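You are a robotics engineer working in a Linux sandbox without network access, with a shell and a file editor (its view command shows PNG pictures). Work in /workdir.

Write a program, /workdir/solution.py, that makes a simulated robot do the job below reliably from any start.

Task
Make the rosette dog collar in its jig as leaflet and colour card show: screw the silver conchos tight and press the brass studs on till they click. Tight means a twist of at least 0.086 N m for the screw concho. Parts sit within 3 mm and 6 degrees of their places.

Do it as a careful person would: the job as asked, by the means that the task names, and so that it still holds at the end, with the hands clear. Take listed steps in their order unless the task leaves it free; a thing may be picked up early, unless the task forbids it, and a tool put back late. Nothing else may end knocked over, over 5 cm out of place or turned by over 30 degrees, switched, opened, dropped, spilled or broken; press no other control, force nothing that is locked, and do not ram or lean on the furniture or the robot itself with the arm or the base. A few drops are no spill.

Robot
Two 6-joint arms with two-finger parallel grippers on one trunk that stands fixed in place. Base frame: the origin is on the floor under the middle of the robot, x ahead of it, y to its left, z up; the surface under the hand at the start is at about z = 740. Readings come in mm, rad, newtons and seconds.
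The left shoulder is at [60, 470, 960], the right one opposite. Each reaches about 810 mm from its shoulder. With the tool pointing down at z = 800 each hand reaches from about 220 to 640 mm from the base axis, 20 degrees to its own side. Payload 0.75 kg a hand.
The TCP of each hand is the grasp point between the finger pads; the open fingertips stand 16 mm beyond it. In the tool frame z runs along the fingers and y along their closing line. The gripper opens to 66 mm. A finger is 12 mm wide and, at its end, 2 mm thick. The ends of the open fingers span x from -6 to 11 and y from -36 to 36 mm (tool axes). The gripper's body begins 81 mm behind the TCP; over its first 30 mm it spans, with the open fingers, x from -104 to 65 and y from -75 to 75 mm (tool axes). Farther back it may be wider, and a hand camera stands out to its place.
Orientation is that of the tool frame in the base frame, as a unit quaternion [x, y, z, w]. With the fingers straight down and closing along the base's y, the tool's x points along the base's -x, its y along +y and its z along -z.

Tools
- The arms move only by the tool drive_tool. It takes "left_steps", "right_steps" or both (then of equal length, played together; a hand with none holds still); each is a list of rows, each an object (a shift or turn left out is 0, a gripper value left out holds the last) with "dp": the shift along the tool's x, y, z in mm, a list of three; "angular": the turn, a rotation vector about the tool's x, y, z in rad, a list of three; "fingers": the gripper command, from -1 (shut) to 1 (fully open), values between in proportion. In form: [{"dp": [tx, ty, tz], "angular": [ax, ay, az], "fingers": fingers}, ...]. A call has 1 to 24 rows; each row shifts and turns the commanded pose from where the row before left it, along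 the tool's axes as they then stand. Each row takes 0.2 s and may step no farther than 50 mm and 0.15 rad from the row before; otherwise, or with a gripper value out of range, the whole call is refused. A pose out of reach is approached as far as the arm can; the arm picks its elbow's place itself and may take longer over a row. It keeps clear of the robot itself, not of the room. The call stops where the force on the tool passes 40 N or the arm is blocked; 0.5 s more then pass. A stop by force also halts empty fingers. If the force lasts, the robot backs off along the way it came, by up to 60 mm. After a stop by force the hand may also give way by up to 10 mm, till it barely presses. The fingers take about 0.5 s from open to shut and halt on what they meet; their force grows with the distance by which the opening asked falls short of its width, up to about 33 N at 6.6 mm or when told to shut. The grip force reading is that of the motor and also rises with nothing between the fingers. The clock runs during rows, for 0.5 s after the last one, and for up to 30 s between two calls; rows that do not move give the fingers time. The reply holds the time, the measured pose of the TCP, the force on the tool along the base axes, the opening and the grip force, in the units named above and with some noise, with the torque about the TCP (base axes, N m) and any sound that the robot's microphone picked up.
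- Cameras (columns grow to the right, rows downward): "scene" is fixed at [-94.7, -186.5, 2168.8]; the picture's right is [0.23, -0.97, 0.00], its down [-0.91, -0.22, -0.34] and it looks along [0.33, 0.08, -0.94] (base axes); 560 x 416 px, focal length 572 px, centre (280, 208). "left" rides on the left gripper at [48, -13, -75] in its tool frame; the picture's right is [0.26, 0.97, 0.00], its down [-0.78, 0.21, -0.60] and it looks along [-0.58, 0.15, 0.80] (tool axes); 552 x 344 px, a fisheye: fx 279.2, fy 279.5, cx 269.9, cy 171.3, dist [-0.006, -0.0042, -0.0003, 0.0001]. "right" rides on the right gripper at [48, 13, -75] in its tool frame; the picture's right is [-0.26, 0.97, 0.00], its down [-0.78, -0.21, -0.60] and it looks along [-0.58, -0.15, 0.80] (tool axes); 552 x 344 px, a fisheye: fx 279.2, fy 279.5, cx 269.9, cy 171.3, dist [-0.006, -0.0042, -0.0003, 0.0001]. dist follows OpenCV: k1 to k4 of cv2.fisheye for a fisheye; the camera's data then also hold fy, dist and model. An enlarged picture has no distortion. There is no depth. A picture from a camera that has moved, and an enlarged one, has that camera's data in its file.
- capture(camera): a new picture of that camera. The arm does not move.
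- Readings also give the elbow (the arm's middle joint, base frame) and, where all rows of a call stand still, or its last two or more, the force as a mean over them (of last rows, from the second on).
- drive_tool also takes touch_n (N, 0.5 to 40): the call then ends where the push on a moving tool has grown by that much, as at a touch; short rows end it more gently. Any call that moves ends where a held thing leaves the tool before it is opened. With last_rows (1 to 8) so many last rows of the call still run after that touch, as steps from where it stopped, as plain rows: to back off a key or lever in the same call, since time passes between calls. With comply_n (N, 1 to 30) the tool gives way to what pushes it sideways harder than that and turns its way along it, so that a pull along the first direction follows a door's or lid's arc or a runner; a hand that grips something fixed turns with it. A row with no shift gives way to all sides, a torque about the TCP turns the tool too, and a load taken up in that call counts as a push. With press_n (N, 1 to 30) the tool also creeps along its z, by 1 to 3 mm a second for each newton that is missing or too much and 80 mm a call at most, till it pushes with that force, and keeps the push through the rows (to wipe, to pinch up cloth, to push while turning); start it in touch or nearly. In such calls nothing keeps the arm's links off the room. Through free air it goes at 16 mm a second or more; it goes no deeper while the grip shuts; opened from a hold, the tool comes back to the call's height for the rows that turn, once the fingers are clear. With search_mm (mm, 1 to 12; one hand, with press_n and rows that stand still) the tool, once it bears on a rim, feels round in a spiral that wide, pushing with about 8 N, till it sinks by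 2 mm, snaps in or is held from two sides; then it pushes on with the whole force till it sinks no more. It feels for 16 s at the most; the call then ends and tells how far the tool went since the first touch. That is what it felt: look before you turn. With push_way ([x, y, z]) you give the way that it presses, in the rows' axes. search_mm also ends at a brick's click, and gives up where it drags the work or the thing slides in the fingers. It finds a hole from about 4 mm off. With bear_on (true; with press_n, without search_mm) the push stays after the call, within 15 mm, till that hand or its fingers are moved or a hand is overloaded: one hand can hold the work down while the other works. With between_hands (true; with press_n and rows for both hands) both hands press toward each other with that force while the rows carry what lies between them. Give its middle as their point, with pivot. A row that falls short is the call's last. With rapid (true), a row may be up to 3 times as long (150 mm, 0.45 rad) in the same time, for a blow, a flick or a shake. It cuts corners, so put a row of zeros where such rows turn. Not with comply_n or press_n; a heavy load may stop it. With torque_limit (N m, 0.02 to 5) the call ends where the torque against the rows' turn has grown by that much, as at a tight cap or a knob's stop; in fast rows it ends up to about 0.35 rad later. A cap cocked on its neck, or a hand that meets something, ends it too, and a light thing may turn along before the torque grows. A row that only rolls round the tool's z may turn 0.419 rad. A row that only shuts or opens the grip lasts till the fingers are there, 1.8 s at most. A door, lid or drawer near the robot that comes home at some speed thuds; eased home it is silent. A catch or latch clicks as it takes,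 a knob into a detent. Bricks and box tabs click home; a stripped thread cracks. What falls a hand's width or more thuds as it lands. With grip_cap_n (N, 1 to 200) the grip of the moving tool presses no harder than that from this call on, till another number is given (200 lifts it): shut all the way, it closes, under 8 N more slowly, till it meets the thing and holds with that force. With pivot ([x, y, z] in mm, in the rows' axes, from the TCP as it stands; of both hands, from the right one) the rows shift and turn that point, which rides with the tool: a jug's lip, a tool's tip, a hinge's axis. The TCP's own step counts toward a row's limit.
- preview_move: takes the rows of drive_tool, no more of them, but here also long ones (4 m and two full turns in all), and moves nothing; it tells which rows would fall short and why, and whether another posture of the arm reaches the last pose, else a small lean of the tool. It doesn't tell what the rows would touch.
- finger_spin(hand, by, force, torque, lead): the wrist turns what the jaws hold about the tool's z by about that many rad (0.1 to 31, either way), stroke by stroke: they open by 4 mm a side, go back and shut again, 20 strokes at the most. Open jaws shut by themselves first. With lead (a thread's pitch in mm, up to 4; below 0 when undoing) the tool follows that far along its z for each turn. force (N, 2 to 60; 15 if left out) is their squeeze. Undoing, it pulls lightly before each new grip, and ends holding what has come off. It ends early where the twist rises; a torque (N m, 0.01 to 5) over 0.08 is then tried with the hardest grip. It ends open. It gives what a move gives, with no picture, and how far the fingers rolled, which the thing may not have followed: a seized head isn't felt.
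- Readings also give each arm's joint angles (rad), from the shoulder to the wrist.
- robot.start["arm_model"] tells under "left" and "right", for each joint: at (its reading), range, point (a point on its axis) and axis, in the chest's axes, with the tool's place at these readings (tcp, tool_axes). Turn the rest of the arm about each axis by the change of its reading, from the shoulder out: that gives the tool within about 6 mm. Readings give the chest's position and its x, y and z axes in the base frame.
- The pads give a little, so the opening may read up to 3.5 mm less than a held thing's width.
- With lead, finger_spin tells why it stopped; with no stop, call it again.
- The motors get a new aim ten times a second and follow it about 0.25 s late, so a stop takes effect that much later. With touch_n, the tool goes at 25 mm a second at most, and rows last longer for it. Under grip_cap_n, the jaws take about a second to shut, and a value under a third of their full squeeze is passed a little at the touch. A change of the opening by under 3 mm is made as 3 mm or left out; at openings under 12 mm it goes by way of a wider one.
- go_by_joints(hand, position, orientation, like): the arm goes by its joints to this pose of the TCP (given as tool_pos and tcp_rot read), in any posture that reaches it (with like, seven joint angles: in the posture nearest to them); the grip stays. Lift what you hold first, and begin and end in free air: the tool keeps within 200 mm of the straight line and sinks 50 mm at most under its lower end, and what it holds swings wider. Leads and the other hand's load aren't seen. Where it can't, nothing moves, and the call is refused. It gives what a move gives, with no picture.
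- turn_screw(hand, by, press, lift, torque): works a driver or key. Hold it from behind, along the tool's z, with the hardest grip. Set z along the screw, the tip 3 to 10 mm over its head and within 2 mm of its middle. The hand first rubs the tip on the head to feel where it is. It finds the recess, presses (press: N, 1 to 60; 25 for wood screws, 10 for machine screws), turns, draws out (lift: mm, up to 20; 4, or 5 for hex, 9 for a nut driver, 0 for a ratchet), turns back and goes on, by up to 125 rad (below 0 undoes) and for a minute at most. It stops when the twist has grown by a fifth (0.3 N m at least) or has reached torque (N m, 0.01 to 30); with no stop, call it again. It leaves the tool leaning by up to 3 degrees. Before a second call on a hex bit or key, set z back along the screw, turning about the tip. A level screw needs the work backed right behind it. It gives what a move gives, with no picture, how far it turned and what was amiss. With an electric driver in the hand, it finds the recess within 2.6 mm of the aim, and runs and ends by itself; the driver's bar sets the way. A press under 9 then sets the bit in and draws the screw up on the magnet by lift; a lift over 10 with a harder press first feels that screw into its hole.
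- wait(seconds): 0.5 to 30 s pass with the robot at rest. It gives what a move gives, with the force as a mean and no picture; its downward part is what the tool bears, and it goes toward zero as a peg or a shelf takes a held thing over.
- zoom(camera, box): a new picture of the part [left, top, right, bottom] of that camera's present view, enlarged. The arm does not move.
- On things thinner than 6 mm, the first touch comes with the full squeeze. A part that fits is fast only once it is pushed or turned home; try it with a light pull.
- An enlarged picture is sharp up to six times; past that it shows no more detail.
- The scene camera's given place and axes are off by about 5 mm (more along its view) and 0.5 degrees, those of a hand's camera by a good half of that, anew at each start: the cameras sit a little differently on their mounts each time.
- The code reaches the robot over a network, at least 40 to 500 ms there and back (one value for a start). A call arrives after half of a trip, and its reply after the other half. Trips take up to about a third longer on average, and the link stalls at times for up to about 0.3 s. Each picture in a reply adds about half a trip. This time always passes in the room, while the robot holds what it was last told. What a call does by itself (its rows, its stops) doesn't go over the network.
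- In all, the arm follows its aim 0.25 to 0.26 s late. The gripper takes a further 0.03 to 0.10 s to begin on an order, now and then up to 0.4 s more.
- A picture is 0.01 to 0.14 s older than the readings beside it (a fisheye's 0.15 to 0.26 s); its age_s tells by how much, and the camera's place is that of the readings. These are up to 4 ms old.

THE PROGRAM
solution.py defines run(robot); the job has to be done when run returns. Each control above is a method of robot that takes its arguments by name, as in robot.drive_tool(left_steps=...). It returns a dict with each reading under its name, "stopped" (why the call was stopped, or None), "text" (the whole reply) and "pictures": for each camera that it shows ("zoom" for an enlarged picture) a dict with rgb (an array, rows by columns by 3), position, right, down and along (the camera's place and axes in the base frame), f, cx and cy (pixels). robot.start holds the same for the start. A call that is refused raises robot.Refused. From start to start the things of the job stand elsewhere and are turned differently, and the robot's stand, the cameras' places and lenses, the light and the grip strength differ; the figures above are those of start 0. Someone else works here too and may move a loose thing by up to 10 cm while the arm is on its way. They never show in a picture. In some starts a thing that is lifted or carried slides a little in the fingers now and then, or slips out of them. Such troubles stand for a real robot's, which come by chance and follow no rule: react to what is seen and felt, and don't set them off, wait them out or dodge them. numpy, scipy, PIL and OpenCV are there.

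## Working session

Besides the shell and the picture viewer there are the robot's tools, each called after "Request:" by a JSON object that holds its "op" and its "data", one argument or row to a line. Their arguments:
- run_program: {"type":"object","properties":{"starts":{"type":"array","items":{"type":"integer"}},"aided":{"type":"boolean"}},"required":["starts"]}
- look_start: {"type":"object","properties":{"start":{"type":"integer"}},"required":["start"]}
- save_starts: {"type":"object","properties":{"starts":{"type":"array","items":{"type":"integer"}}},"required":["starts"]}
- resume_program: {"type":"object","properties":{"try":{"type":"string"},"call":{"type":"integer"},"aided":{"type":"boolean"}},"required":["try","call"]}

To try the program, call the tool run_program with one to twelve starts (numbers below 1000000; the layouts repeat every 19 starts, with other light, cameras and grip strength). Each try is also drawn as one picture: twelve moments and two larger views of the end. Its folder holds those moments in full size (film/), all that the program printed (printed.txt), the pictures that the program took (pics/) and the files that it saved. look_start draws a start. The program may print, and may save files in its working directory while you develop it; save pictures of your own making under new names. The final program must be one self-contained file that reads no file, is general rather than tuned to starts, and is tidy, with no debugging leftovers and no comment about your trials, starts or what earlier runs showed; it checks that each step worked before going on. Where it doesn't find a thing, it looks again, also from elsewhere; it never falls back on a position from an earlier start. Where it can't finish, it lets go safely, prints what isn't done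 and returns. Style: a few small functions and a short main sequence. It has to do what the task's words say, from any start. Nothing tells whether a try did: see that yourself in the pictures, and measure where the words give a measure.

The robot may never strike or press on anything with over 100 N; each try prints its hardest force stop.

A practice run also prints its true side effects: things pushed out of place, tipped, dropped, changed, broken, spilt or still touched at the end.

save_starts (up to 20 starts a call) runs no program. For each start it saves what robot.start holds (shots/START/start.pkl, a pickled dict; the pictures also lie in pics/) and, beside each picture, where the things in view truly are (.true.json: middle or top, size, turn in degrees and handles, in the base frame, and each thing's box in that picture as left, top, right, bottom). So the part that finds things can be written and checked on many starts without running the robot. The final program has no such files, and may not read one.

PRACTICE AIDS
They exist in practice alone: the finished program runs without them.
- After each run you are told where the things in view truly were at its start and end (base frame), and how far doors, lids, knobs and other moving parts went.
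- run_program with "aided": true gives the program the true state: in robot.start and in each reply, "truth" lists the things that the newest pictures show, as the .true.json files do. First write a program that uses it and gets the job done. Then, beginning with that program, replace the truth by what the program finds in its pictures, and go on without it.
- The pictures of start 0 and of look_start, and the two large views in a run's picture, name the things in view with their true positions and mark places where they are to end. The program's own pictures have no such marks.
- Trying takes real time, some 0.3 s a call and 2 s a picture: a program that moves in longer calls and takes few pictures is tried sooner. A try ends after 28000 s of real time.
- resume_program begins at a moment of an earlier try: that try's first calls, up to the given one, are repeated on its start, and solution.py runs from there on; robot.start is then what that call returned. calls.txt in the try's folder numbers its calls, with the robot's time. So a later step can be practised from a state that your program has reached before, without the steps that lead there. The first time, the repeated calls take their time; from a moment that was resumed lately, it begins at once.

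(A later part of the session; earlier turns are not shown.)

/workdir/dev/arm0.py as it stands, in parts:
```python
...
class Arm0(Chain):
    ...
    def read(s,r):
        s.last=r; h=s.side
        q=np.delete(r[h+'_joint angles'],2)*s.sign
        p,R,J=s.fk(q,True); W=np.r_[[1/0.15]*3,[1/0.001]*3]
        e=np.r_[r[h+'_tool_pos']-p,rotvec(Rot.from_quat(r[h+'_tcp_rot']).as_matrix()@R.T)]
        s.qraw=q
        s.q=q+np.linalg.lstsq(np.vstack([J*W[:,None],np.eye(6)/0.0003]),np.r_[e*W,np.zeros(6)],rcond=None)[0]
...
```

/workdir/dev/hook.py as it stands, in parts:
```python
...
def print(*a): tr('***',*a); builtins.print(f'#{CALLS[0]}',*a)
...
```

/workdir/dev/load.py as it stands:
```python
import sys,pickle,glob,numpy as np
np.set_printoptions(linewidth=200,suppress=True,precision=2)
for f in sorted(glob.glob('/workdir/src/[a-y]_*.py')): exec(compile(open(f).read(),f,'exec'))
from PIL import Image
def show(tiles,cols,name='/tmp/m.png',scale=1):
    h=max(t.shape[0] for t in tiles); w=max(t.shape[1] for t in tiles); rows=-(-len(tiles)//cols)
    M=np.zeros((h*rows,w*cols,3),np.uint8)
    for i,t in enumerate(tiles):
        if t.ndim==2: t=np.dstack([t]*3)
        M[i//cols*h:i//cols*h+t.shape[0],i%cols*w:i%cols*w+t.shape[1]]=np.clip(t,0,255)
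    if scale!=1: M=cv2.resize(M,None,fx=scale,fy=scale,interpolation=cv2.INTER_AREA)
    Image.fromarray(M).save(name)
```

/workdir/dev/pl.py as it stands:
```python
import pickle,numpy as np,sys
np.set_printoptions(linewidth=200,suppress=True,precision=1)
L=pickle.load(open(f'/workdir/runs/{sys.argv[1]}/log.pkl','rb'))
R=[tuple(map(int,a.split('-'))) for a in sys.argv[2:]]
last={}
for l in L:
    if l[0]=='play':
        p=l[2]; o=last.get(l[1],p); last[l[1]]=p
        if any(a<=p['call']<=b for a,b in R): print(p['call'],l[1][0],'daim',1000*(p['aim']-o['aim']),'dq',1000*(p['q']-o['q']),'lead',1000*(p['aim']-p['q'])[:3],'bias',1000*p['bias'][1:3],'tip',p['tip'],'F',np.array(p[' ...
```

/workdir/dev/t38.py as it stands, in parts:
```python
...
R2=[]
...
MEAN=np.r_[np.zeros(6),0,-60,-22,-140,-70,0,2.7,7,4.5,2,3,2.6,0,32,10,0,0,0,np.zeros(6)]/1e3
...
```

```bash
cd /workdir; cat > dev/t39.py <<'EOF'
exec(open('/workdir/dev/t38.py').read().split('def kf')[0])
np.set_printoptions(precision=1)
for k,rows in enumerate(R2):
    x=np.r_[-2.5,3*(1-2*(k%2)),-13,.015*(1-2*(k%2)),.016,0]; P=np.zeros((6,6)); fresh=0; out=[]
    for r in rows:
        if isinstance(r[0],str): P=P+np.diag(np.r_[[4]*3,[.012]*3]**2); fresh=2; out.append('|'); continue
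        H,y,m,Ji,Jt=r; y=y-H[:,6:]@MEAN[6:]; H=H[:,:6]
        R=Ji@np.diag(np.r_[[.56]*3,[1.9/1e3]*3]**2)@Ji.T+np.eye(6)*(1/1e3)**2
        P=P+np.diag(np.r_[[.12]*3,[.3/1e3]*3]**2); inn=(y-H@x)*m
        if fresh: out.append((Jt@inn)[:3]); fresh-=1
        H,R,inn=H[m],R[m][:,m],inn[m]; S=H@P@H.T+R; K=P@H.T@np.linalg.inv(S); x=x+K@inn; P=P-K@H@P
    print(*out)
EOF
python3 dev/t39.py; grep -B1 -A1 "TIGHT" runs/043_start{4,11,21}/trace.txt | cut -c1-130 | grep -v "=====" | head -40; python3 dev/pl.py 043_start4 476-484 | sed -e 's/  */ /g'
```

```text
| [-0.5  0.5  3.4] [-0.5 -0.   0.7] | [10.4 -1.1  6. ] [-3.  -2.7 -1. ] | [-5.3  0.9 -2.2] [ 0.2  0.3 -1.1]
| [0.1 0.7 2.9] [-0.4  2.9  3.7] | [-7.7  1.6  4.1] [-0.6  0.8  2. ]
| [-0.8 -0.6  5.3] [-1.2 -0.3 -1.5] | [13.  -0.8  4.8] [-1.7  1.  -0.2] | [ 1.2 -1.3  0.3] [-3.1  0.1  0.8] | [-0.8  0.2 -0.3] [ 0.3 -0.5  1.4] | [1.5 1.  1.2] [-0.5 -0.  -1.1]
| [-0.1  2.8  4.1] [-1.1 -1.4 -1. ] | [-14.4   2.3   1.1] [ 1.2  0.  -0.9] | [-1.2  0.6  2.6] [-1.   0.2  1.1]
| [-0.6 -0.4  3.8] [ 0.3 -0.  -1.4] | [9.6 1.5 4.2] [-0.4  0.4 -1.2] | [-1.7 -2.8  0.9] [ 2.  -0.1  0.7] | [-2.9 -2.5  0.5] [ 0.8 -0.   1.1]
| [0.  1.6 3.5] [-1.9 -0.8  0.7] | [-2.7  2.  -2.4] [-2.2  1.1 -1.2]
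| [-0.9  0.5  0.8] [ 0.4 -0.9  1.5]
| [-1.8 -0.8  2. ] [0.2 1.3 2.1]
runs/043_start4/trace.txt-#479 !! stopped in row 4 (left hand): the torque grew by the amount asked; the commanded pose is now the
runs/043_start4/trace.txt:#481 TIGHT True
--
runs/043_start4/trace.txt-#623 !! stopped in row 3 (left hand): the torque grew by the amount asked; the commanded pose is now the
runs/043_start4/trace.txt:#625 TIGHT True
--
runs/043_start4/trace.txt-#807 sight concho zoom [436.67 -18.59 768.34] d [-0. -0.  0.] yaw 11.2 c 0.95
runs/043_start4/trace.txt:#808 TIGHT False
runs/043_start4/trace.txt-#810 sight concho zoom [436.78 -18.23 767.36] d [ 0.1   0.35 -0.99] yaw 11.2 c 0.96
--
runs/043_start4/trace.txt-#811 !! stopped in row 13 (right hand): the torque grew by the amount asked; the commanded pose is now t
runs/043_start4/trace.txt:#813 TIGHT True
--
runs/043_start11/trace.txt-#446 !! stopped in row 4 (left hand): the torque grew by the amount asked; the commanded pose is now th
runs/043_start11/trace.txt:#448 TIGHT True
--
runs/043_start11/trace.txt-#801 sight concho zoom [489.89  18.56 766.39] d [-0.   -0.08 -0.49] yaw 11.2 c 0.82
runs/043_start11/trace.txt:#802 TIGHT False
runs/043_start11/trace.txt-#804 sight concho zoom [489.99  18.82 767.38] d [0.1  0.26 0.99] yaw 5.6 c 0.79
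--
runs/043_start11/trace.txt-#817 !! stopped in row 5 (left hand): the torque grew by the amount asked; the commanded pose is now th
runs/043_start11/trace.txt:#819 TIGHT True
--
runs/043_start11/trace.txt-#1001 !! stopped in row 10 (right hand): the torque grew by the amount asked; the commanded pose is now
runs/043_start11/trace.txt:#1003 TIGHT True
--
runs/043_start21/trace.txt-#663 !! stopped in row 5 (left hand): the torque grew by the amount asked; the commanded pose is now th
runs/043_start21/trace.txt:#665 TIGHT True
--
runs/043_start21/trace.txt-#1001 !! stopped in row 7 (left hand): the torque grew by the amount asked; the commanded pose is now t
runs/043_start21/trace.txt:#1003 TIGHT True
--
runs/043_start21/trace.txt-#1345 !! stopped in row 3 (right hand): the torque grew by the amount asked; the commanded pose is now 
runs/043_start21/trace.txt:#1347 TIGHT True
476 l daim [ 32.1 -437.8 846.5 633.6 -1040.5 541.4] dq [ 30. -406.4 840.7 622.4 -1030. 536.1] lead [ 2.4 -30.3 13.1] bias [-2.9 9.6] tip [435.9 152.8 767.9] F [ 4. -7. -6.] w 18.0
477 l daim [ -32.7 436.9 -844.6 -640.4 1040.6 -550.1] dq [ -31.7 399.9 -828.6 -623.5 1025.7 -548.4] lead [ 1.4 6.6 -2.9] bias [-2.9 9.6] tip [436. 154.2 768.2] F [-12. 14. 3.] w 30.0
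479 l daim [ -6.6 -24.5 25.3 15.6 -18.1 16.8] dq [ -5.2 -17.9 22.4 9.1 -14.9 14.3] lead [0. 0. 0.] bias [0. 0.] tip [435.4 153.4 771.9] F [-11. 15. 2.] w 18.0
480 l daim [ 0. -16.1 0. 0. 0. 0. ] dq [-0.4 -0.1 -6.6 -2.1 8. -0.4] lead [ 0.4 -16. 6.6] bias [0. 0.] tip [435.2 152.8 773.8] F [-9. 12. -1.] w 18.0
481 l daim [0. 0. 0. 0. 0. 0.] dq [ 0.3 -0. -1.9 -0.5 0.5 -5.4] lead [ 0.1 -16. 8.5] bias [0. 0.] tip [435.6 152.5 774.1] F [-7. 8. -0.] w 30.0
482 l daim [ -0.1 -62.6 -14.7 -7.7 49.6 17.6] dq [ 0.3 -28.8 -18.6 -5. 52.7 8.9] lead [ -0.3 -49.7 12.4] bias [0. 0.] tip [435.2 152.3 795.5] F [-1. 0. -7.] w 30.0
484 l daim [ 1016.9 -1116.4 651.2 -248.4 -288.3 -26.5] dq [ 1029.5 -1172.3 693.8 -266.7 -304.1 -14.4] lead [-13. 6.2 -30.2] bias [0. 0.] tip [ 420.7 558.3 1089. ] F [10. 1. 6.] w 30.0
```

```bash
cd /workdir; grep -h " level " runs/043_start{4,11,21}/trace.txt | awk '{printf "%s ", $0; if (NR%3==0) print ""}' | sed -e 's/level //g' -e 's/  */ /g'; python3 dev/ov.py 043_start21 1545,1546,1547,1548,1549,1550,1564,1578,1373,1388 400
```

```text
#93 2 left h 33 l 35 [-0.91 0.01 -1.98] #126 4 left h 24 l 35 [-1.15 0.01 -1.84] #160 6 left h -9 l 35 [-1.05 0. -1.68] 
#194 2 left h 39 l 35 [-1.05 0.67 -3.46] #228 4 left h 18 l 35 [-1.05 0.37 -3.2 ] #264 6 left h -12 l 35 [-0.53 0.07 -2.49] 
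#301 2 left h 45 l 35 [-0.03 -0.39 -3.5 ] #348 2 left h 45 l 35 [ 0.04 -0.41 -3.49] #378 2 left h -6 l 35 [ 0.67 -1.38 -3.16] 
#491 4 right h 21 l 35 [ 1.02 -0.1 0.08] #521 4 left h -27 l 35 [-0.04 -0.05 -2.73] #636 6 right h 9 l 35 [-0.02 0.04 -0.05] 
#668 6 right h -21 l 35 [-0.26 0.77 0.06] #822 0 left h -135 l 35 [-0.19 0.01 -2.76] #853 0 left h 42 l 35 [-0.31 -0. -2.12] 
#870 1 left h -126 l 35 [ 0.09 -0. -2.93] #899 1 left h 39 l 35 [-1.1 -0.05 4.2 ] #918 3 left h 33 l 35 [-1.12 0. -2.09] 
#947 3 left h 27 l 35 [-0.84 0. -2.26] #966 5 right h 15 l 35 [0.56 0.02 0.99] #1001 5 left h 3 l 35 [-0.85 0.02 -1.85] 
#1021 7 right h 108 l 35 [2.23 0. 0.74] #1052 7 right h -12 l 35 [0.42 0.01 0.65] #1076 8 right h -12 l 35 [0.66 0. 0.57] 
#1107 8 right h 111 l 35 [2.16 0.01 1.48] #98 2 left h 21 l 35 [-1.29 0. -0.42] #131 4 left h -84 l 35 [-0.92 -0.01 -0.94] 
#169 6 left h -36 l 35 [-2.08 0. -0.15] #205 2 left h -105 l 35 [-0.21 -0.49 -1.09] #237 4 left h -6 l 35 [-1.53 -1.61 -0.86] 
#271 6 left h -36 l 35 [-1.16 -1.08 -0.47] #307 2 left h 24 l 35 [-0.61 -2.14 -0.89] #342 2 left h -27 l 35 [-1.79 -0.89 -1.17] 
#458 4 right h 15 l 35 [ 0.8 -3.17 -3.1 ] #491 4 left h -108 l 35 [ 0.81 -0.96 -1.38] #828 6 right h 0 l 35 [-0.23 -2.9 -2.24] 
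#859 6 right h -30 l 35 [ 0.12 -2.35 -3.09] #1012 0 left h -99 l 35 [ 0.9 -0. -0.72] #1041 0 left h 36 l 35 [ 0.21 0.01 -0.37] 
#1062 1 left h -93 l 35 [ 1.37 -0. -0.78] #1091 1 left h -99 l 35 [ 1.43 -0. -0.75] #1110 3 left h 6 l 35 [ 0.33 -0. -0.7 ] 
#1139 3 left h 6 l 35 [ 0.49 0. -0.45] #1160 3 left h 6 l 35 [ 0.54 -0.01 -0.91] #1184 3 left h 6 l 35 [ 0.89 0. -0.31] 
#1205 3 left h 6 l 35 [ 0.08 0. -0.21] #1227 5 left h -75 l 35 [ 0. 0.01 -0.62] #1261 5 right h 12 l 35 [ 1.23 -0.02 -2.5 ] 
#1282 5 right h 12 l 35 [ 1.43 0.04 -2.21] #1303 7 right h -24 l 35 [ 1.07 0.04 -2.67] #1332 7 right h -18 l 35 [ 0.98 0.03 -2.63] 
#1352 8 right h 99 l 35 [ 1.22 0.03 -2.56] #1382 8 right h 90 l 35 [ 1.31 0.02 -2.23] #146 2 left h -3 l 35 [-1.33 -0. -1.08] 
#179 4 left h -30 l 35 [-1.34 -0. -0.9 ] #239 6 right h 54 l 35 [ 0.16 0.02 -1.8 ] #281 2 left h -66 l 35 [-0.78 -0.23 -2.06] 
#314 4 left h -15 l 42 [-1.67 -1.33 -1.17] #372 6 right h 60 l 35 [-0.78 -0.63 -1.98] #411 2 left h -21 l 35 [-0.67 -0.29 -1.33] 
#441 2 left h -27 l 35 [-0.2 -0.62 -1.53] #702 4 left h -30 l 42 [-1.03 -0.78 -1.33] #740 4 left h -36 l 42 [-2.04 -0.34 -1.3 ] 
#1013 6 right h 6 l 42 [ 0.46 1.68 -2.18] #1043 6 right h 0 l 42 [ 2.58 0.71 -2.18] #1357 0 left h -72 l 35 [-1.2 -0.02 -1.03] 
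#1388 0 left h 15 l 35 [-1.84 -0. -0.54] #1411 0 left h 15 l 35 [-1.08 0.01 -1.65] #1429 1 left h -69 l 35 [-1.06 0.01 -1.52] 
#1457 1 left h -66 l 35 [-0.96 -0.01 -1.06] #1481 1 left h -66 l 35 [-1.73 -0. -1.2 ] #1506 1 left h -66 l 35 [-0.82 0. -1.15] 
#1529 1 left h -66 l 35 [-0.79 0. -1.22] #1550 3 left h -15 l 35 [-1.66 -0.01 -0.99] #1578 3 left h -18 l 35 [-4.55 0.04 4.43] 
#1583 3 left h -18 l 35 [-3.65 -0.02 4.34] #1605 5 right h 30 l 35 [ 0.58 0.01 -1.66] #1642 5 right h 51 l 42 [-0.01 0.01 -1.54] 
#1660 7 right h 63 l 35 [-0.3 0. -1.04] #1691 7 right h 57 l 35 [-0.34 0.02 -1.53] #1714 7 right h 57 l 35 [-0.4 0. -1.17] 
#1737 7 right h 57 l 35 [-1.17 0.02 -1.39] #1761 7 right h 57 l 35 [-0.96 0.01 -1.82] #1779 8 right h 66 l 35 [-0.55 0.01 -0.93] 
#1811 8 right h 6 l 35 [ 0.38 0.01 -1.18] 6
```

View /tmp/m.png

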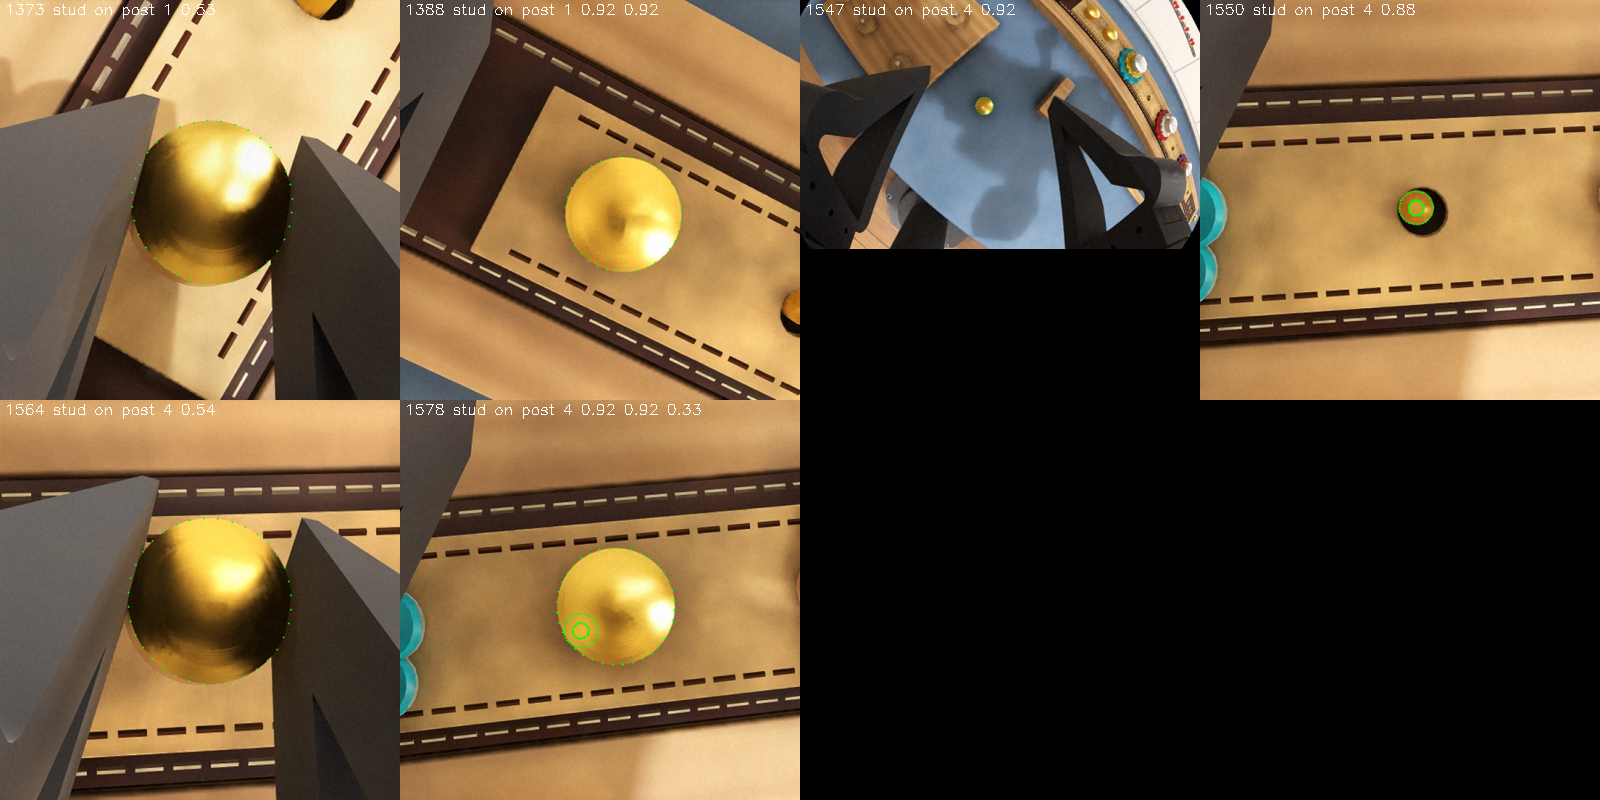

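```bash
cd /workdir; wc -l src/*.py; cat src/a_geom.py src/c_arm.py
```

```text
  158 src/a_geom.py
  277 src/b_view.py
  147 src/c_arm.py
   96 src/d_plan.py
  113 src/e_survey.py
  164 src/f_bench.py
  132 src/g_strap.py
  195 src/h_carry.py
  145 src/i_fit.py
   28 src/z_main.py
 1455 total
"""Make the rosette dog collar: face strap, large and small rosettes, conchos, studs."""
import contextlib
import itertools
from collections import namedtuple

import cv2
import numpy as np
from scipy import ndimage
from scipy.spatial.transform import Rotation

# ---------------------------------------------------------------- the kit (mm)
TABLE = 740.0
RAIL, COLLAR, PINS = TABLE + 14.5, TABLE + 16.0, TABLE + 18.0       # PINS: where the board holds its rosettes
JIG_HALF, JIG_ENDS = 29.8, (-265.0, 244.2)
POSTS = np.array([152, 125, 85, 42.5, 0, -42.5, -85, -125, -152])    # from the buckle on
LONG = (2, 4, 6)
LARGE_COLOURS, SMALL_COLOURS = ('teal', 'red', 'purple'), ('yellow', 'white', 'orange')     # as on the colour card
POST_TOPS = COLLAR + np.array([17.4 if i in LONG else 8.4 for i in range(9)])
PETAL, FLUTE = np.pi / 6, np.pi / 8
TIGHT = 0.086       # N m
UP = np.array([0.0, 0.0, 1.0])
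TIP = np.array([-2.2, 0, 15.8])     # the lower corner of the fingertips, in tool axes


class Trouble(Exception):
    """A step that did not work."""


class Stop(Trouble):
    """A move that ended early."""


def require(condition, complaint):
    if not condition:
        raise Trouble(complaint)


# ---------------------------------------------------------------- geometry
def rz(a):
    c, s = np.cos(a), np.sin(a)
    return np.array([[c, -s, 0], [s, c, 0], [0, 0, 1.0]])


def ry(a):
    c, s = np.cos(a), np.sin(a)
    return np.array([[c, 0, s], [0, 1.0, 0], [-s, 0, c]])


def turn(vector):
    return Rotation.from_rotvec(vector).as_matrix()


def rotvec(matrix):
    return Rotation.from_matrix(matrix).as_rotvec()


def norm(v):
    return np.linalg.norm(v, axis=-1)


def unit(v):
    return v / norm(v)[..., None]


def wrapped(angle, period=2 * np.pi):
    return (angle + period / 2) % period - period / 2


def eased(count):
    """Shares of a move that starts and ends gently."""
    return (1 - np.cos(np.linspace(0, np.pi, count + 1)[1:])) / 2


def leaning(heading, lean):
    """Tool axes with the fingers leaning toward a heading and the camera above them."""
    return rz(heading + np.pi) @ ry(np.pi + lean)


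def heading_of(axes):
    return np.arctan2(axes[0, 1], -axes[1, 1])


def robust_fit(residuals, x, steps, prior, scale, rounds=5):
    """Gauss-Newton with Cauchy weights; prior is (mean, spread) of x."""
    x = np.array(x, float)
    mean, spread = prior
    for _ in range(rounds):
        r = residuals(x)
        slope = np.array([(residuals(x + d) - r) / d.sum() for d in np.diag(steps)]).T
        weighted = slope.T / (scale ** 2 + r ** 2)
        x -= np.linalg.solve(weighted @ slope + np.diag(1.0 / np.square(spread)),
                             weighted @ r + (x - mean) / np.square(spread))
    return x


def finger_points(width, side, step=9):
    """Points on the outline of one finger, in tool axes."""
    z = np.r_[np.arange(16, -22, -step), -22, -38, -52, -64, -75]
    edges = np.c_[np.interp(-z, [-16, 38, 52, 75], [-2.2, -20, -28, -21]),
                  np.interp(-z, [-16, 38, 52, 75], [6.5, 22, 30, 21])]
    faces = np.c_[np.interp(-z, [0, 55], [0, 4]), np.interp(-z, [-16, 9, 39, 52], [2, 13, 24, 28])]
    return np.array([[x, side * (width / 2 + y), k] for k, xs, ys in zip(z, edges, faces)
                     for x in (*xs, xs.mean()) for y in ys])


class Chain:
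    """Kinematics of one arm, with all joints counted the way of the right arm."""

    def __init__(self, start, side):
        model = start['arm_model'][side]
        points = np.array(model['point'])
        way = np.sign(model['axis'][0][2])
        self.signs = np.array([way, 1, 1, way, 1, way])
        at = np.delete(model['at'], 2) * self.signs
        self.shoulder = points[1] + start['chest position']
        self.upper = (rz(at[0]) @ ry(at[1])).T @ (points[3] - points[1]) * [1, 0, 1]
        self.fore, self.tool = norm(points[5] - points[3]), norm(model['tcp'] - points[5])

    def frames(self, q):
        """Place and axes of the tool, and a point and direction for each joint."""
        base = rz(q[0])
        fore = base @ ry(q[1] + q[2])
        rolled = fore @ rz(q[3])
        axes = rolled @ ry(q[4]) @ rz(q[5])
        elbow = self.shoulder + base @ ry(q[1]) @ self.upper
        wrist = elbow + fore[:, 2] * self.fore
        points = np.array([self.shoulder, self.shoulder, elbow, wrist, wrist, wrist])
        ways = np.array([UP, base[:, 1], base[:, 1], fore[:, 2], rolled[:, 1], axes[:, 2]])
        return wrist + axes[:, 2] * self.tool, axes, points, ways

    def forward(self, q):
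        return self.frames(q)[:2]

    def jacobian(self, q, point=(0, 0, 0)):
        place, axes, points, ways = self.frames(q)
        return np.vstack([np.cross(ways, place + axes @ point - points).T, ways.T])

    def loads(self, q):
        """The arm's own weight on each joint, as a lever in metres."""
        place, _, points, ways = self.frames(q)
        links = np.array([points[2] - points[1], points[3] - points[2], place - points[3]])
        shares = np.array([[0, 0, 0], [1, .62, .25], [0, .62, .25], [0, 0, .25], [0, 0, .25], [0, 0, 0]])
        return (np.cross(shares @ links, -UP) * ways).sum(1) / 1000

    def inverse(self, place, axes):
        wrist = place - axes[:, 2] * self.tool - self.shoulder
        upper, skew = norm(self.upper), np.arctan2(self.upper[0], self.upper[2])
        cosine = (wrist @ wrist - upper ** 2 - self.fore ** 2) / (2 * upper * self.fore)
        bend = np.arccos(np.clip(cosine, -1, 1))
        base = np.arctan2(wrist[1], wrist[0])
        lift = (np.arctan2(np.hypot(*wrist[:2]), wrist[2]) - skew
                - np.arctan2(self.fore * np.sin(bend), upper + self.fore * np.cos(bend)))
        rest = (rz(base) @ ry(lift + bend + skew)).T @ axes
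        return np.array([base, lift, bend + skew, np.arctan2(rest[1, 2], rest[0, 2]),
                         np.arccos(np.clip(rest[2, 2], -1, 1)), np.arctan2(rest[2, 1], -rest[2, 0])])


ERROR_SPREAD = np.r_[[0.03] * 3, [0.05] * 3, [0.005] * 3, [0.02] * 4]    # joints, camera, sag

# ---------------------------------------------------------------- arms
class Arm:
    """One arm, steered in joint space so that sag and friction can be allowed for."""
    STIFFNESS = np.array([240, 240, 240, 65, 65, 65])       # N m for each rad that a motor's aim leads

    def __init__(self, robot, side):
        self.robot, self.side = robot, side
        self.chain = Chain(robot.start, side)
        self.errors, self.camera_shift = np.zeros(13), np.zeros(3)
        self.table_tint, self.clicks = np.zeros(2), 0
        self.note(robot.start)
        self.aim = self.q.copy()        # the joint angles that the motors are told
        self.bias, self.owed = -self.band(self.q)[0], np.zeros(6)
        self.lens = View(robot.start['pictures'][side], self)

    def note(self, reply):
        """Take over the readings of a reply; the tool's pose refines the coarse joint angles."""
        self.reply = reply
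        read = lambda name: np.array(reply[f'{self.side}_{name}'])
        q = np.delete(read('joint angles'), 2) * self.chain.signs
        place, axes = self.chain.forward(q)
        gap = np.r_[read('tool_pos') - place, rotvec(Rotation.from_quat(read('tcp_rot')).as_matrix() @ axes.T)]
        weights = np.repeat([10, 1400], 3)
        self.q = q + np.linalg.lstsq(np.vstack([self.chain.jacobian(q) * weights[:, None], np.eye(6) * 1800]),
                                     np.r_[gap * weights, np.zeros(6)], rcond=None)[0]
        self.width = float(read('grip_width'))
        self.clicks += any(line.startswith('heard') and ('snap' in line or 'click' in line)
                           for line in reply['text'].splitlines())

    def offsets(self, q, errors):
        return errors[:6] + np.r_[0, errors[9:], 0] * self.chain.loads(q)

    def true_pose(self, q=None, errors=None):
        """Where the fingertips truly are, and the tool's axes."""
        q = self.q if q is None else q
        place, axes = self.chain.forward(q + self.offsets(q, self.errors if errors is None else errors))
        return place + axes @ TIP, axes

    def solve(self, tip, axes):
        q = self.chain.inverse(tip - axes @ TIP, axes)
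        return q - self.offsets(q, self.errors)

    def band(self, q):
        """Middle and half width of the range in which a motor's aim may lead without moving it."""
        load = self.chain.loads(q)[1]
        return (np.array([0, 0.016 - 0.075 * load, 0, 0, 0, 0]),
                np.array([0.002, 0.006 + 0.036 * load, 0.005, 0.0035, 0.004, 0.003]))

    def play(self, aims, opening=None, **options):
        """Send joint aims as rows, split where a row would be too long; what is rounded off is carried on."""
        rows, ends, aims = [], [self.aim], list(aims)
        while aims:
            (p0, r0), (p1, r1) = self.chain.forward(ends[-1]), self.chain.forward(aims[0])
            step = np.r_[r0.T @ (p1 - p0), rotvec(r0.T @ r1)] + self.owed
            shift, twist = step[:3].round(1), step[3:].round(4)
            if norm(shift) > 45 or norm(twist) > 0.14 or np.abs(aims[0] - ends[-1]).max() > 0.2:
                aims.insert(0, (ends[-1] + aims[0]) / 2)
            else:
                rows.append({'dp': shift.tolist(), 'angular': twist.tolist()})
                ends.append(aims.pop(0))
                self.owed = step - np.r_[shift, twist]
        if opening is not None:
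            rows[0]['fingers'] = float(np.clip(opening / 33 - 1, -1, 1))
        for i in range(0, len(rows), 24):
            self.note(self.robot.drive_tool(**{self.side + '_steps': rows[i:i + 24]}, **options))
            self.aim = ends[i + 1:i + 25][-1]
            if self.reply['stopped'] or 'out of reach' in self.reply['text']:
                self.aim, self.bias = self.q.copy(), np.zeros(6)
                raise Stop(self.reply['stopped'] or 'a pose was out of reach')

    def follow(self, path, opening=None, forces=None, **options):
        """Work the fingers, then move along joint angles, each motor leading by the edge of its friction band.

        In touch with something, forces tells how hard to bear down at each step. In free air the bands are learnt."""
        aims, last, runs = [] if opening is None else [self.aim], self.q, np.zeros(6)
        for q, force in zip(path, np.zeros(len(path)) if forces is None else forces):
            middle, half = self.band(q)
            step = (q - last) * (np.abs(q - last) > 0.001)
            runs, last = runs * (runs * step >= 0) + step, last + step
            push = -force * self.chain.jacobian(q, TIP)[2] / 1000 / self.STIFFNESS
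            aims.append(q + middle + self.bias + push + half * np.where(runs, np.sign(runs), np.tanh(push / 0.001)))
        self.play(aims + aims[-1:], opening, **options)
        if forces is None and np.abs(runs[1:3]).min() > 0.007:
            gain = np.interp(norm(self.true_pose(path[-1])[0] - self.true_pose()[0]), [1, 4], [0.4, 0.9])
            self.bias = self.bias + gain * (path[-1] - self.q) * (runs != 0)

    def glide(self, place, axes=None, speed=30, opening=None):
        """Move the tool in a straight line, easing in and out."""
        p0, r0 = self.true_pose()
        twist = np.zeros(3) if axes is None else rotvec(r0.T @ axes)
        count = int(1.4 * max(norm(place - p0) / speed, norm(twist) / 0.12)) + 2
        self.follow([self.solve(p0 + s * (place - p0), r0 @ turn(s * twist)) for s in eased(count)], opening)

    def settle(self, place, axes, within=0.7):
        """Run up to a pose from above and inside until it is met.

        Coming always the same way, every joint stops at the same edge of its friction band."""
        q = self.solve(place, axes)
        inward = unit((self.chain.shoulder - place) * [1, 1, 0])
        run = q - self.solve(place + 5 * UP + 2.5 * inward, axes)
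        run = np.copysign(np.maximum(abs(run), [0.0025, 0.009, 0.012, 0.005, 0.005, 0.005]), run)
        for tries in range(8):
            self.follow([q - run, q - run, q - run / 2, q])
            if norm((self.true_pose()[0] - place) * [1, 1, 0.5]) < within + 0.25 * tries:
                return
        raise Trouble('the hand does not come to rest in its place')

    def lower(self, place, axes):
        """Go down to a pose in short steps, bearing a little harder where the hand stalls; gives how far it fell short."""
        stalls, gap = 0, self.true_pose()[0][2] - place[2]
        while stalls < 3 and gap > 0.8:
            self.follow([self.solve(place + max(gap - 3, 0) * UP, axes)], None, [1.2 * stalls])
            before, gap = gap, self.true_pose()[0][2] - place[2]
            stalls += before - gap < 0.6
        return gap

    def rub(self, middle, radius, force):
        """Bear down and lead the fingertips round a small circle, with the joints that stick least."""
        angles = np.arange(14) * np.pi / 6
        rim = np.r_[np.c_[np.cos(angles), np.sin(angles)] * radius, [[0, 0]]] + (middle - self.true_pose()[0])[:2]
        slope = self.chain.jacobian(self.q, TIP)[:2] * [0.2, 0, 0, 1, 1, 0]
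        steps = rim @ np.linalg.pinv(slope).T * [0.2, 0, 0, 1, 1, 0]
        self.follow(self.q + steps, None, [force] * len(steps))

    def bear(self, force):
        """Bear down with a force where the hand stands; 0 takes the load off."""
        self.follow([self.q] * 2, None, [force] * 2)

    def grip(self, opening):
        self.play([self.aim] * 2, opening)
        return self.width

    def look(self):
        return View(self.robot.capture(camera=self.side)['pictures'][self.side], self)

    def zoom(self, point, radius):
        """An enlarged picture of the surroundings of a point."""
        lens = self.lens
        lens.q = self.q
        lens.locate()
        height, width = lens.rgb.shape[:2]
        half = np.clip(lens.picture['f'] * radius / norm(point - lens.eye), 46, height / 2)
        u, v = np.clip(lens.project(point), half, [width - half, height - half])
        box = [int(round(b)) for b in (u - half, v - half, u + half, v + half)]
        return View(self.robot.zoom(camera=self.side, box=box)['pictures']['zoom'], self)
```

```bash
cd /workdir; cat src/d_plan.py src/h_carry.py
```

```text
# ---------------------------------------------------------------- postures and paths
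def box_points(xs, ys, zs, step=14):
    spans = [np.linspace(a, b, int((b - a) / step) + 2) for a, b in (xs, ys, zs)]
    return np.stack(np.meshgrid(*spans), -1).reshape(-1, 3)


HAND_BODY = np.vstack([box_points((-22, 22), (-76, 76), (-102, -74)),       # finger rail
                       box_points((36, 66), (-26, 26), (-95, -64)),         # camera
                       box_points((-112, 66), (-24, 24), (-150, -106)),     # brackets
                       box_points((-36, 36), (-36, 36), (-240, -150), 36)])     # wrist
LEANS = np.radians([35, 42])     # leaning, the hands reach farther and their cameras look straight down
HOVER = TABLE + 47      # a part this high is well over the posts
CLEAR = TABLE + 57      # fingertips this high pass over everything but the cards
HEADINGS = np.radians(np.arange(-180, 180, 3))
CELLS = grid((470, 0), (430, 760), 2.0, TABLE)
Way = namedtuple('Way', 'cost heading lean axes q')


def cell_values(chart, points):
    """What a chart of the table holds at some points."""
    index = np.rint((points[..., :2] - CELLS[0, 0, :2]) / 2).astype(int)
    return chart[tuple(np.moveaxis(np.clip(index, 0, np.array(chart.shape) - 1), -1, 0))]


def headroom(heights, points):
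    """How far the lowest of some points is above what stands under it."""
    return (points[..., 2] - cell_values(heights, points)).min()


def joint_room(q):
    """How far a posture is from the joints' ends, the stretched elbow and the straight wrist."""
    return min(2 * (1.185 - q[1]), q[2] - 0.62, 2.8 - q[2], 2.97 - abs(q[3]), q[4] - 0.2, 2.07 - q[4], 3.0 - abs(q[5]))


def postures(arm, tip, heights, opening, leans=LEANS, headings=HEADINGS):
    """The ways to have the fingertips at a place, best first."""
    fingers = np.vstack([finger_points(opening, side, 3) for side in (-1, 1)]) - TIP
    ways = []
    for lean, heading in itertools.product(leans, headings):
        axes = leaning(heading, lean)
        q = arm.solve(tip, axes)
        room = joint_room(q)
        if room < 0 or joint_room(arm.solve(np.r_[tip[:2], max(tip[2], CLEAR)], axes)) < -0.03:
            continue
        near = headroom(heights, tip + fingers @ axes.T + [0, 0, 2])
        body = headroom(heights, tip + (HAND_BODY - TIP) @ axes.T) - 6
        if body > 0:
            strain = 0.05 / (room + 0.05) + 0.6 * max(0, 1.25 - q[2]) + 0.3 * max(0, 0.6 - q[4])
            ways.append(Way(strain + 2 / (body + 2) + 0.2 * max(0, -near) + 0.3 * lean, heading, lean, axes, q))
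    return sorted(ways, key=lambda way: way.cost)


def rise(arm):
    """Lift the hand straight up, clear of everything low."""
    tip = arm.true_pose()[0]
    if tip[2] < CLEAR - 4:
        arm.glide(np.r_[tip[:2], CLEAR])


def travel(arm, q, heights, opening=None):
    """Go to a high posture by the joints, arching over whatever is in the hand's way."""
    rise(arm)
    heights = np.maximum(heights, CLEAR - 18)
    hand = np.vstack([HAND_BODY] + [finger_points(opening or arm.width, side) for side in (-1, 1)]) - TIP
    count = int(np.abs((q - arm.q) * [3, 3, 2, 1, 1, 1]).max() / 0.09) + 3
    shares = np.linspace(0, 1, count + 1)[1:, None]
    line = arm.q + (1 - np.cos(np.pi * shares)) / 2 * (q - arm.q)
    best = (-np.inf, line)
    for arch in np.arange(0, 0.8, 0.02):
        path = line + arch * np.sin(np.pi * shares).clip(0) ** 0.7 * [0, -1, 0.5, 0, 0, 0]
        path[:, 2] = np.minimum(path[:, 2], np.maximum(line[:, 2], 2.6))
        rooms = np.array([headroom(heights, p + hand @ r.T) for p, r in map(arm.true_pose, path)])
        best = max(best, (rooms.min(), path), key=lambda way: way[0])
        if rooms.min() > min(14, rooms[0] - 2, rooms[-1] - 2):
            break
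    arm.follow(list(best[1]), opening)


def approach(arm, tip, axes, heights, opening=None):
    """Travel to above a pose and come straight down to it."""
    travel(arm, arm.solve(np.r_[tip[:2], max(tip[2], CLEAR)], axes), heights, opening)
    if tip[2] < CLEAR:
        arm.glide(tip, axes)


def thread(arm, tip, axes, depth, least):
    """Lower a held thing's hole over a post, whose top it meets at this pose; where it stays on top, rub round for it."""
    for radius in (0, 1.2, 0, 2.2):
        if radius:
            arm.rub(tip, radius, 3)
        else:
            arm.settle(tip + 2.5 * UP, axes)
        if depth - arm.lower(tip - depth * UP, axes) > least:
            return
    raise Trouble('the part does not find its post')

# ---------------------------------------------------------------- carrying round parts
def grip_point(part):
    """Fingertips go a little under a rosette, and stay a little over the foot of the other parts."""
    return part.place + (-1.0 if part.flat else 2.5) * UP


def ways_at(bench, arm, part):
    """An arm's postures for holding a part where it is."""
    return postures(arm, grip_point(part), bench.heights(part.place), 2 * part.kind.radius + 11)


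def pair_ways(part, takes, puts):
    """The best postures for taking a part and putting it down level, as (cost, take, put); petals end along the strap."""
    def cost(take, put):
        skew = (part.yaw + put.heading - take.heading) / PETAL if part.flat and part.yaw is not None else 0
        return take.cost + put.cost + 0.12 * np.abs(take.q - put.q)[3:].sum() + 4 * abs(skew - round(skew))

    pairs = [(cost(take, put), take, put) for take in takes for put in puts if take.lean == put.lean]
    return min(pairs, key=lambda pair: pair[0], default=None)


def choose_ways(bench, arm, part, puts):
    pair = pair_ways(part, ways_at(bench, arm, part), puts)
    require(pair, f'the {part.name} part is out of reach')
    return pair[1:]


def look_at(bench, arm, part, way):
    """See from above whether a part is still where it was, and what lies round it."""
    bench.use(arm)
    approach(arm, np.r_[part.place[:2], CLEAR + 8], way.axes, bench.heights(), 66)
    view = arm.look()
    bench.parts.remove(part)
    bench.recent = part.place
    bench.scan([view], part.place[:2], (130, 130))
    near = [other for other in bench.parts if other.name == part.name and norm((other.place - part.place)[:2]) < 25]
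    require(near, f'the {part.name} part is not where it was')
    part = near[0]
    if part.flat:
        part.place += (view.eye - part.place) * ((TABLE + PINS) / 2 - part.place[2]) / (view.eye[2] - part.place[2])
    if part.sight(view, 4, 13 if part.flat else 0.1) < 0.5:
        bench.parts.remove(part)
        raise Trouble(f'what lies there is no {part.name} part')
    return part


class Hold:
    """A part in a hand. As a context, it lays the part on the table when something goes wrong."""

    def __init__(self, bench, arm, part, way):
        """Come down on the part, measuring it on the way, and grip it."""
        self.bench, self.arm, self.part, self.way, size = bench, arm, part, way, 2 * part.kind.radius
        approach(arm, part.place + (part.kind.height + 6) * UP, way.axes, bench.heights(), size + 11)
        view = arm.zoom(part.place + 4 * UP, size / 2 + 7)
        require(part.sight(view, 3, 7 if part.flat else 3) > 0.6, f'the {part.name} part has moved')
        arm.settle(grip_point(part) + 3 * UP, way.axes, 1.0)
        arm.lower(grip_point(part), way.axes)
        require(-4 < arm.grip(0) - size < 2, f'the {part.name} part is not in the fingers')
        bench.parts.remove(part)
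        self.note()
        self.offset[1] = 0

    def __enter__(self):
        return self

    def __exit__(self, failure, *_):
        if failure and self.arm.width < 2 * self.part.kind.radius + 4 and self.arm.grip(0) > 3:
            rise(self.arm)
            self.lay_down(*free_spot(self.bench, self.arm, self.part, [self.way]))

    def note(self):
        tip, axes = self.arm.true_pose()
        self.offset, self.skew = axes.T @ (self.part.place - tip), self.part.yaw - heading_of(axes)

    def reckon(self):
        """Bring the part's place and yaw up to date with the hand's."""
        tip, axes = self.arm.true_pose()
        self.part.place, self.part.yaw = tip + axes @ self.offset, self.skew + heading_of(axes)
        return self.part

    def sight(self):
        """Measure anew how the part sits in the fingers."""
        part = self.reckon()
        clarity = part.sight(self.arm.zoom(part.place + 4 * UP, part.kind.radius + 7), 3.5, 3)
        require(clarity > 0.3 and abs(self.arm.width + 1 - 2 * part.kind.radius) < 3, f'the {part.name} part has slipped')
        self.note()

    def pose(self, foot, way):
        return foot - way.axes @ self.offset, way.axes

    def hover(self, foot, way):
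        """Carry the part to above a place and see how it sits."""
        approach(self.arm, *self.pose(np.r_[foot[:2], HOVER], way), self.bench.heights())
        self.arm.glide(*self.pose(foot + 7 * UP, way))
        self.sight()

    def let_go(self):
        self.arm.bear(0)
        self.arm.grip(2 * self.part.kind.radius + 9)
        return self.reckon()

    def lay_down(self, spot, way):
        approach(self.arm, *self.pose(spot + 6 * UP, way), self.bench.heights())
        self.arm.lower(*self.pose(spot - 3 * UP, way))
        self.let_go().place[2] = TABLE
        self.bench.parts.append(self.part)


def free_spot(bench, arm, part, takes, serves=lambda laid: True):
    """A clear place between the arms where a part may be laid, and the posture for that."""
    room = 2 * ndimage.distance_transform_edt(bench.bare & (bench.heights(part.place) <= TABLE))
    spots = grid((bench.jig[0] - 130, 0), (80, 260), 10, TABLE).reshape(-1, 3)
    reach = np.max([norm((spots - other.chain.shoulder)[:, :2]) for other in bench.arms], 0)
    costs = np.maximum(reach, 580) + 10 * np.maximum(0, part.kind.radius + 28 - cell_values(room, spots))
    for spot in spots[np.argsort(costs)[:150:3]]:
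        laid = Part(part.name, spot)
        pair = pair_ways(laid, takes, ways_at(bench, arm, laid))
        if pair and serves(laid):
            return spot, pair[2]
    raise Trouble('there is no room to lay a part down')


def bring_near(bench, name, puts):
    """A part and an arm that can both take it and put it; if need be, it is first laid where that can be done."""
    plan = lambda arm, part: pair_ways(part, ways_at(bench, arm, part), puts[arm]) if puts[arm] else None
    for _ in range(3):
        choices = list(itertools.product(bench.arms, bench.find(name)))
        plans = [(pair, arm, part) for arm, part in choices if (pair := plan(arm, part))]
        if plans:
            pair, arm, part = min(plans, key=lambda choice: choice[0][0] - choice[2].score)
            return look_at(bench, arm, part, pair[1]), arm
        plans = [(ways[0], arm, part) for arm, part in choices if (ways := ways_at(bench, arm, part))]
        require(plans, f'no hand reaches a {name} part')
        way, arm, part = min(plans, key=lambda choice: choice[0].cost - choice[2].score)
        part = look_at(bench, arm, part, way)
        spot, put = free_spot(bench, arm, part, ways_at(bench, arm, part), lambda laid: any(plan(a, laid) for a in bench.arms))
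        with Hold(bench, arm, part, choose_ways(bench, arm, part, [put])[0]) as hold:
            hold.lay_down(spot, put)
    raise Trouble(f'no hand can bring a {name} part to its post')


def strap_shift(view, middle):
    """How clearly the strap's edges show, and how far across it and toward the camera it lies from a guess."""
    points, along = long_outline([(-12, 0), (12, 0)], (-30, 31), [])
    ways = np.array([[1, 0, 0], unit(view.eye - middle)])
    x, clarity = match(view, lambda x: middle + x[:2] @ ways + points @ rz(x[2]).T, along, (0, 0, 0), (5, 4, 0.03))
    return clarity, x[:2] @ ways


def view_post(bench, arm, index, way):
    """An enlarged picture from straight above a post, and the post's top as far as the leather round it tells it."""
    top = bench.post(index)
    aside = way.axes @ (arm.lens.mount + arm.camera_shift - TIP) * [1, 1, 0]
    tips = [np.r_[(top - share * aside)[:2], HOVER + 6] for share in (1, 0.6, 0.2)]
    bench.use(arm)
    approach(arm, max(tips, key=lambda tip: min(joint_room(arm.solve(tip, way.axes)), 0)), way.axes, bench.heights(), 52)
    view, foot = arm.zoom(top, 24), np.r_[top[:2], COLLAR + 4]
    rosettes = [Part(name, foot) for name, at in bench.mounted if at == index and name in LARGE_COLOURS]
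    clarity, shift = (rosettes[0].sight(view, 6, 4), rosettes[0].place - foot) if rosettes else strap_shift(view, foot)
    require(clarity > 0.2, f'the leather does not show at post {index + 1}')
    return view, top + shift


def fetch(bench, name, index, puts):
    """Measure a post with the empty hand and take a part for it; puts lists each arm's postures there.

    Gives the hold, the post's top and the posture."""
    part, arm = bring_near(bench, name, puts)
    take, put = choose_ways(bench, arm, part, puts[arm])
    clarity, top = find_post(*view_post(bench, arm, index, put))
    require(clarity > 0.45, f'post {index + 1} does not show')
    part = look_at(bench, arm, part, take)
    alike = [way for way in puts[arm] if way.lean == put.lean and abs(way.heading - put.heading) < 0.11]
    take, put = choose_ways(bench, arm, part, alike)
    return Hold(bench, arm, part, take), top, put


def post_ways(bench, name, index):
    """Each arm's postures for putting a part on a post."""
    part = Part(name, bench.post(index) - 4 * UP)
    return {arm: ways_at(bench, arm, part) for arm in bench.arms}


def check_mounted(bench, view, name, index, foot, depth):
    """Find a part on its post, near where its foot should be; where the post is bare, it no longer counts as mounted."""
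    part = bench.mounted[name, index]
    seen = Part(name, foot)
    seen.sight(view, 3.5, depth)
    if seen.sight(view, 1, 1.5) > 0.45 and norm((seen.place - foot)[:2]) < 3.5:
        part.place, part.yaw = seen.place, seen.yaw
        return part
    if find_post(view, np.r_[foot[:2], POST_TOPS[index]])[0] > 0.55:
        del bench.mounted[name, index]
    raise Trouble(f'the {name} part does not show on post {index + 1}')
```

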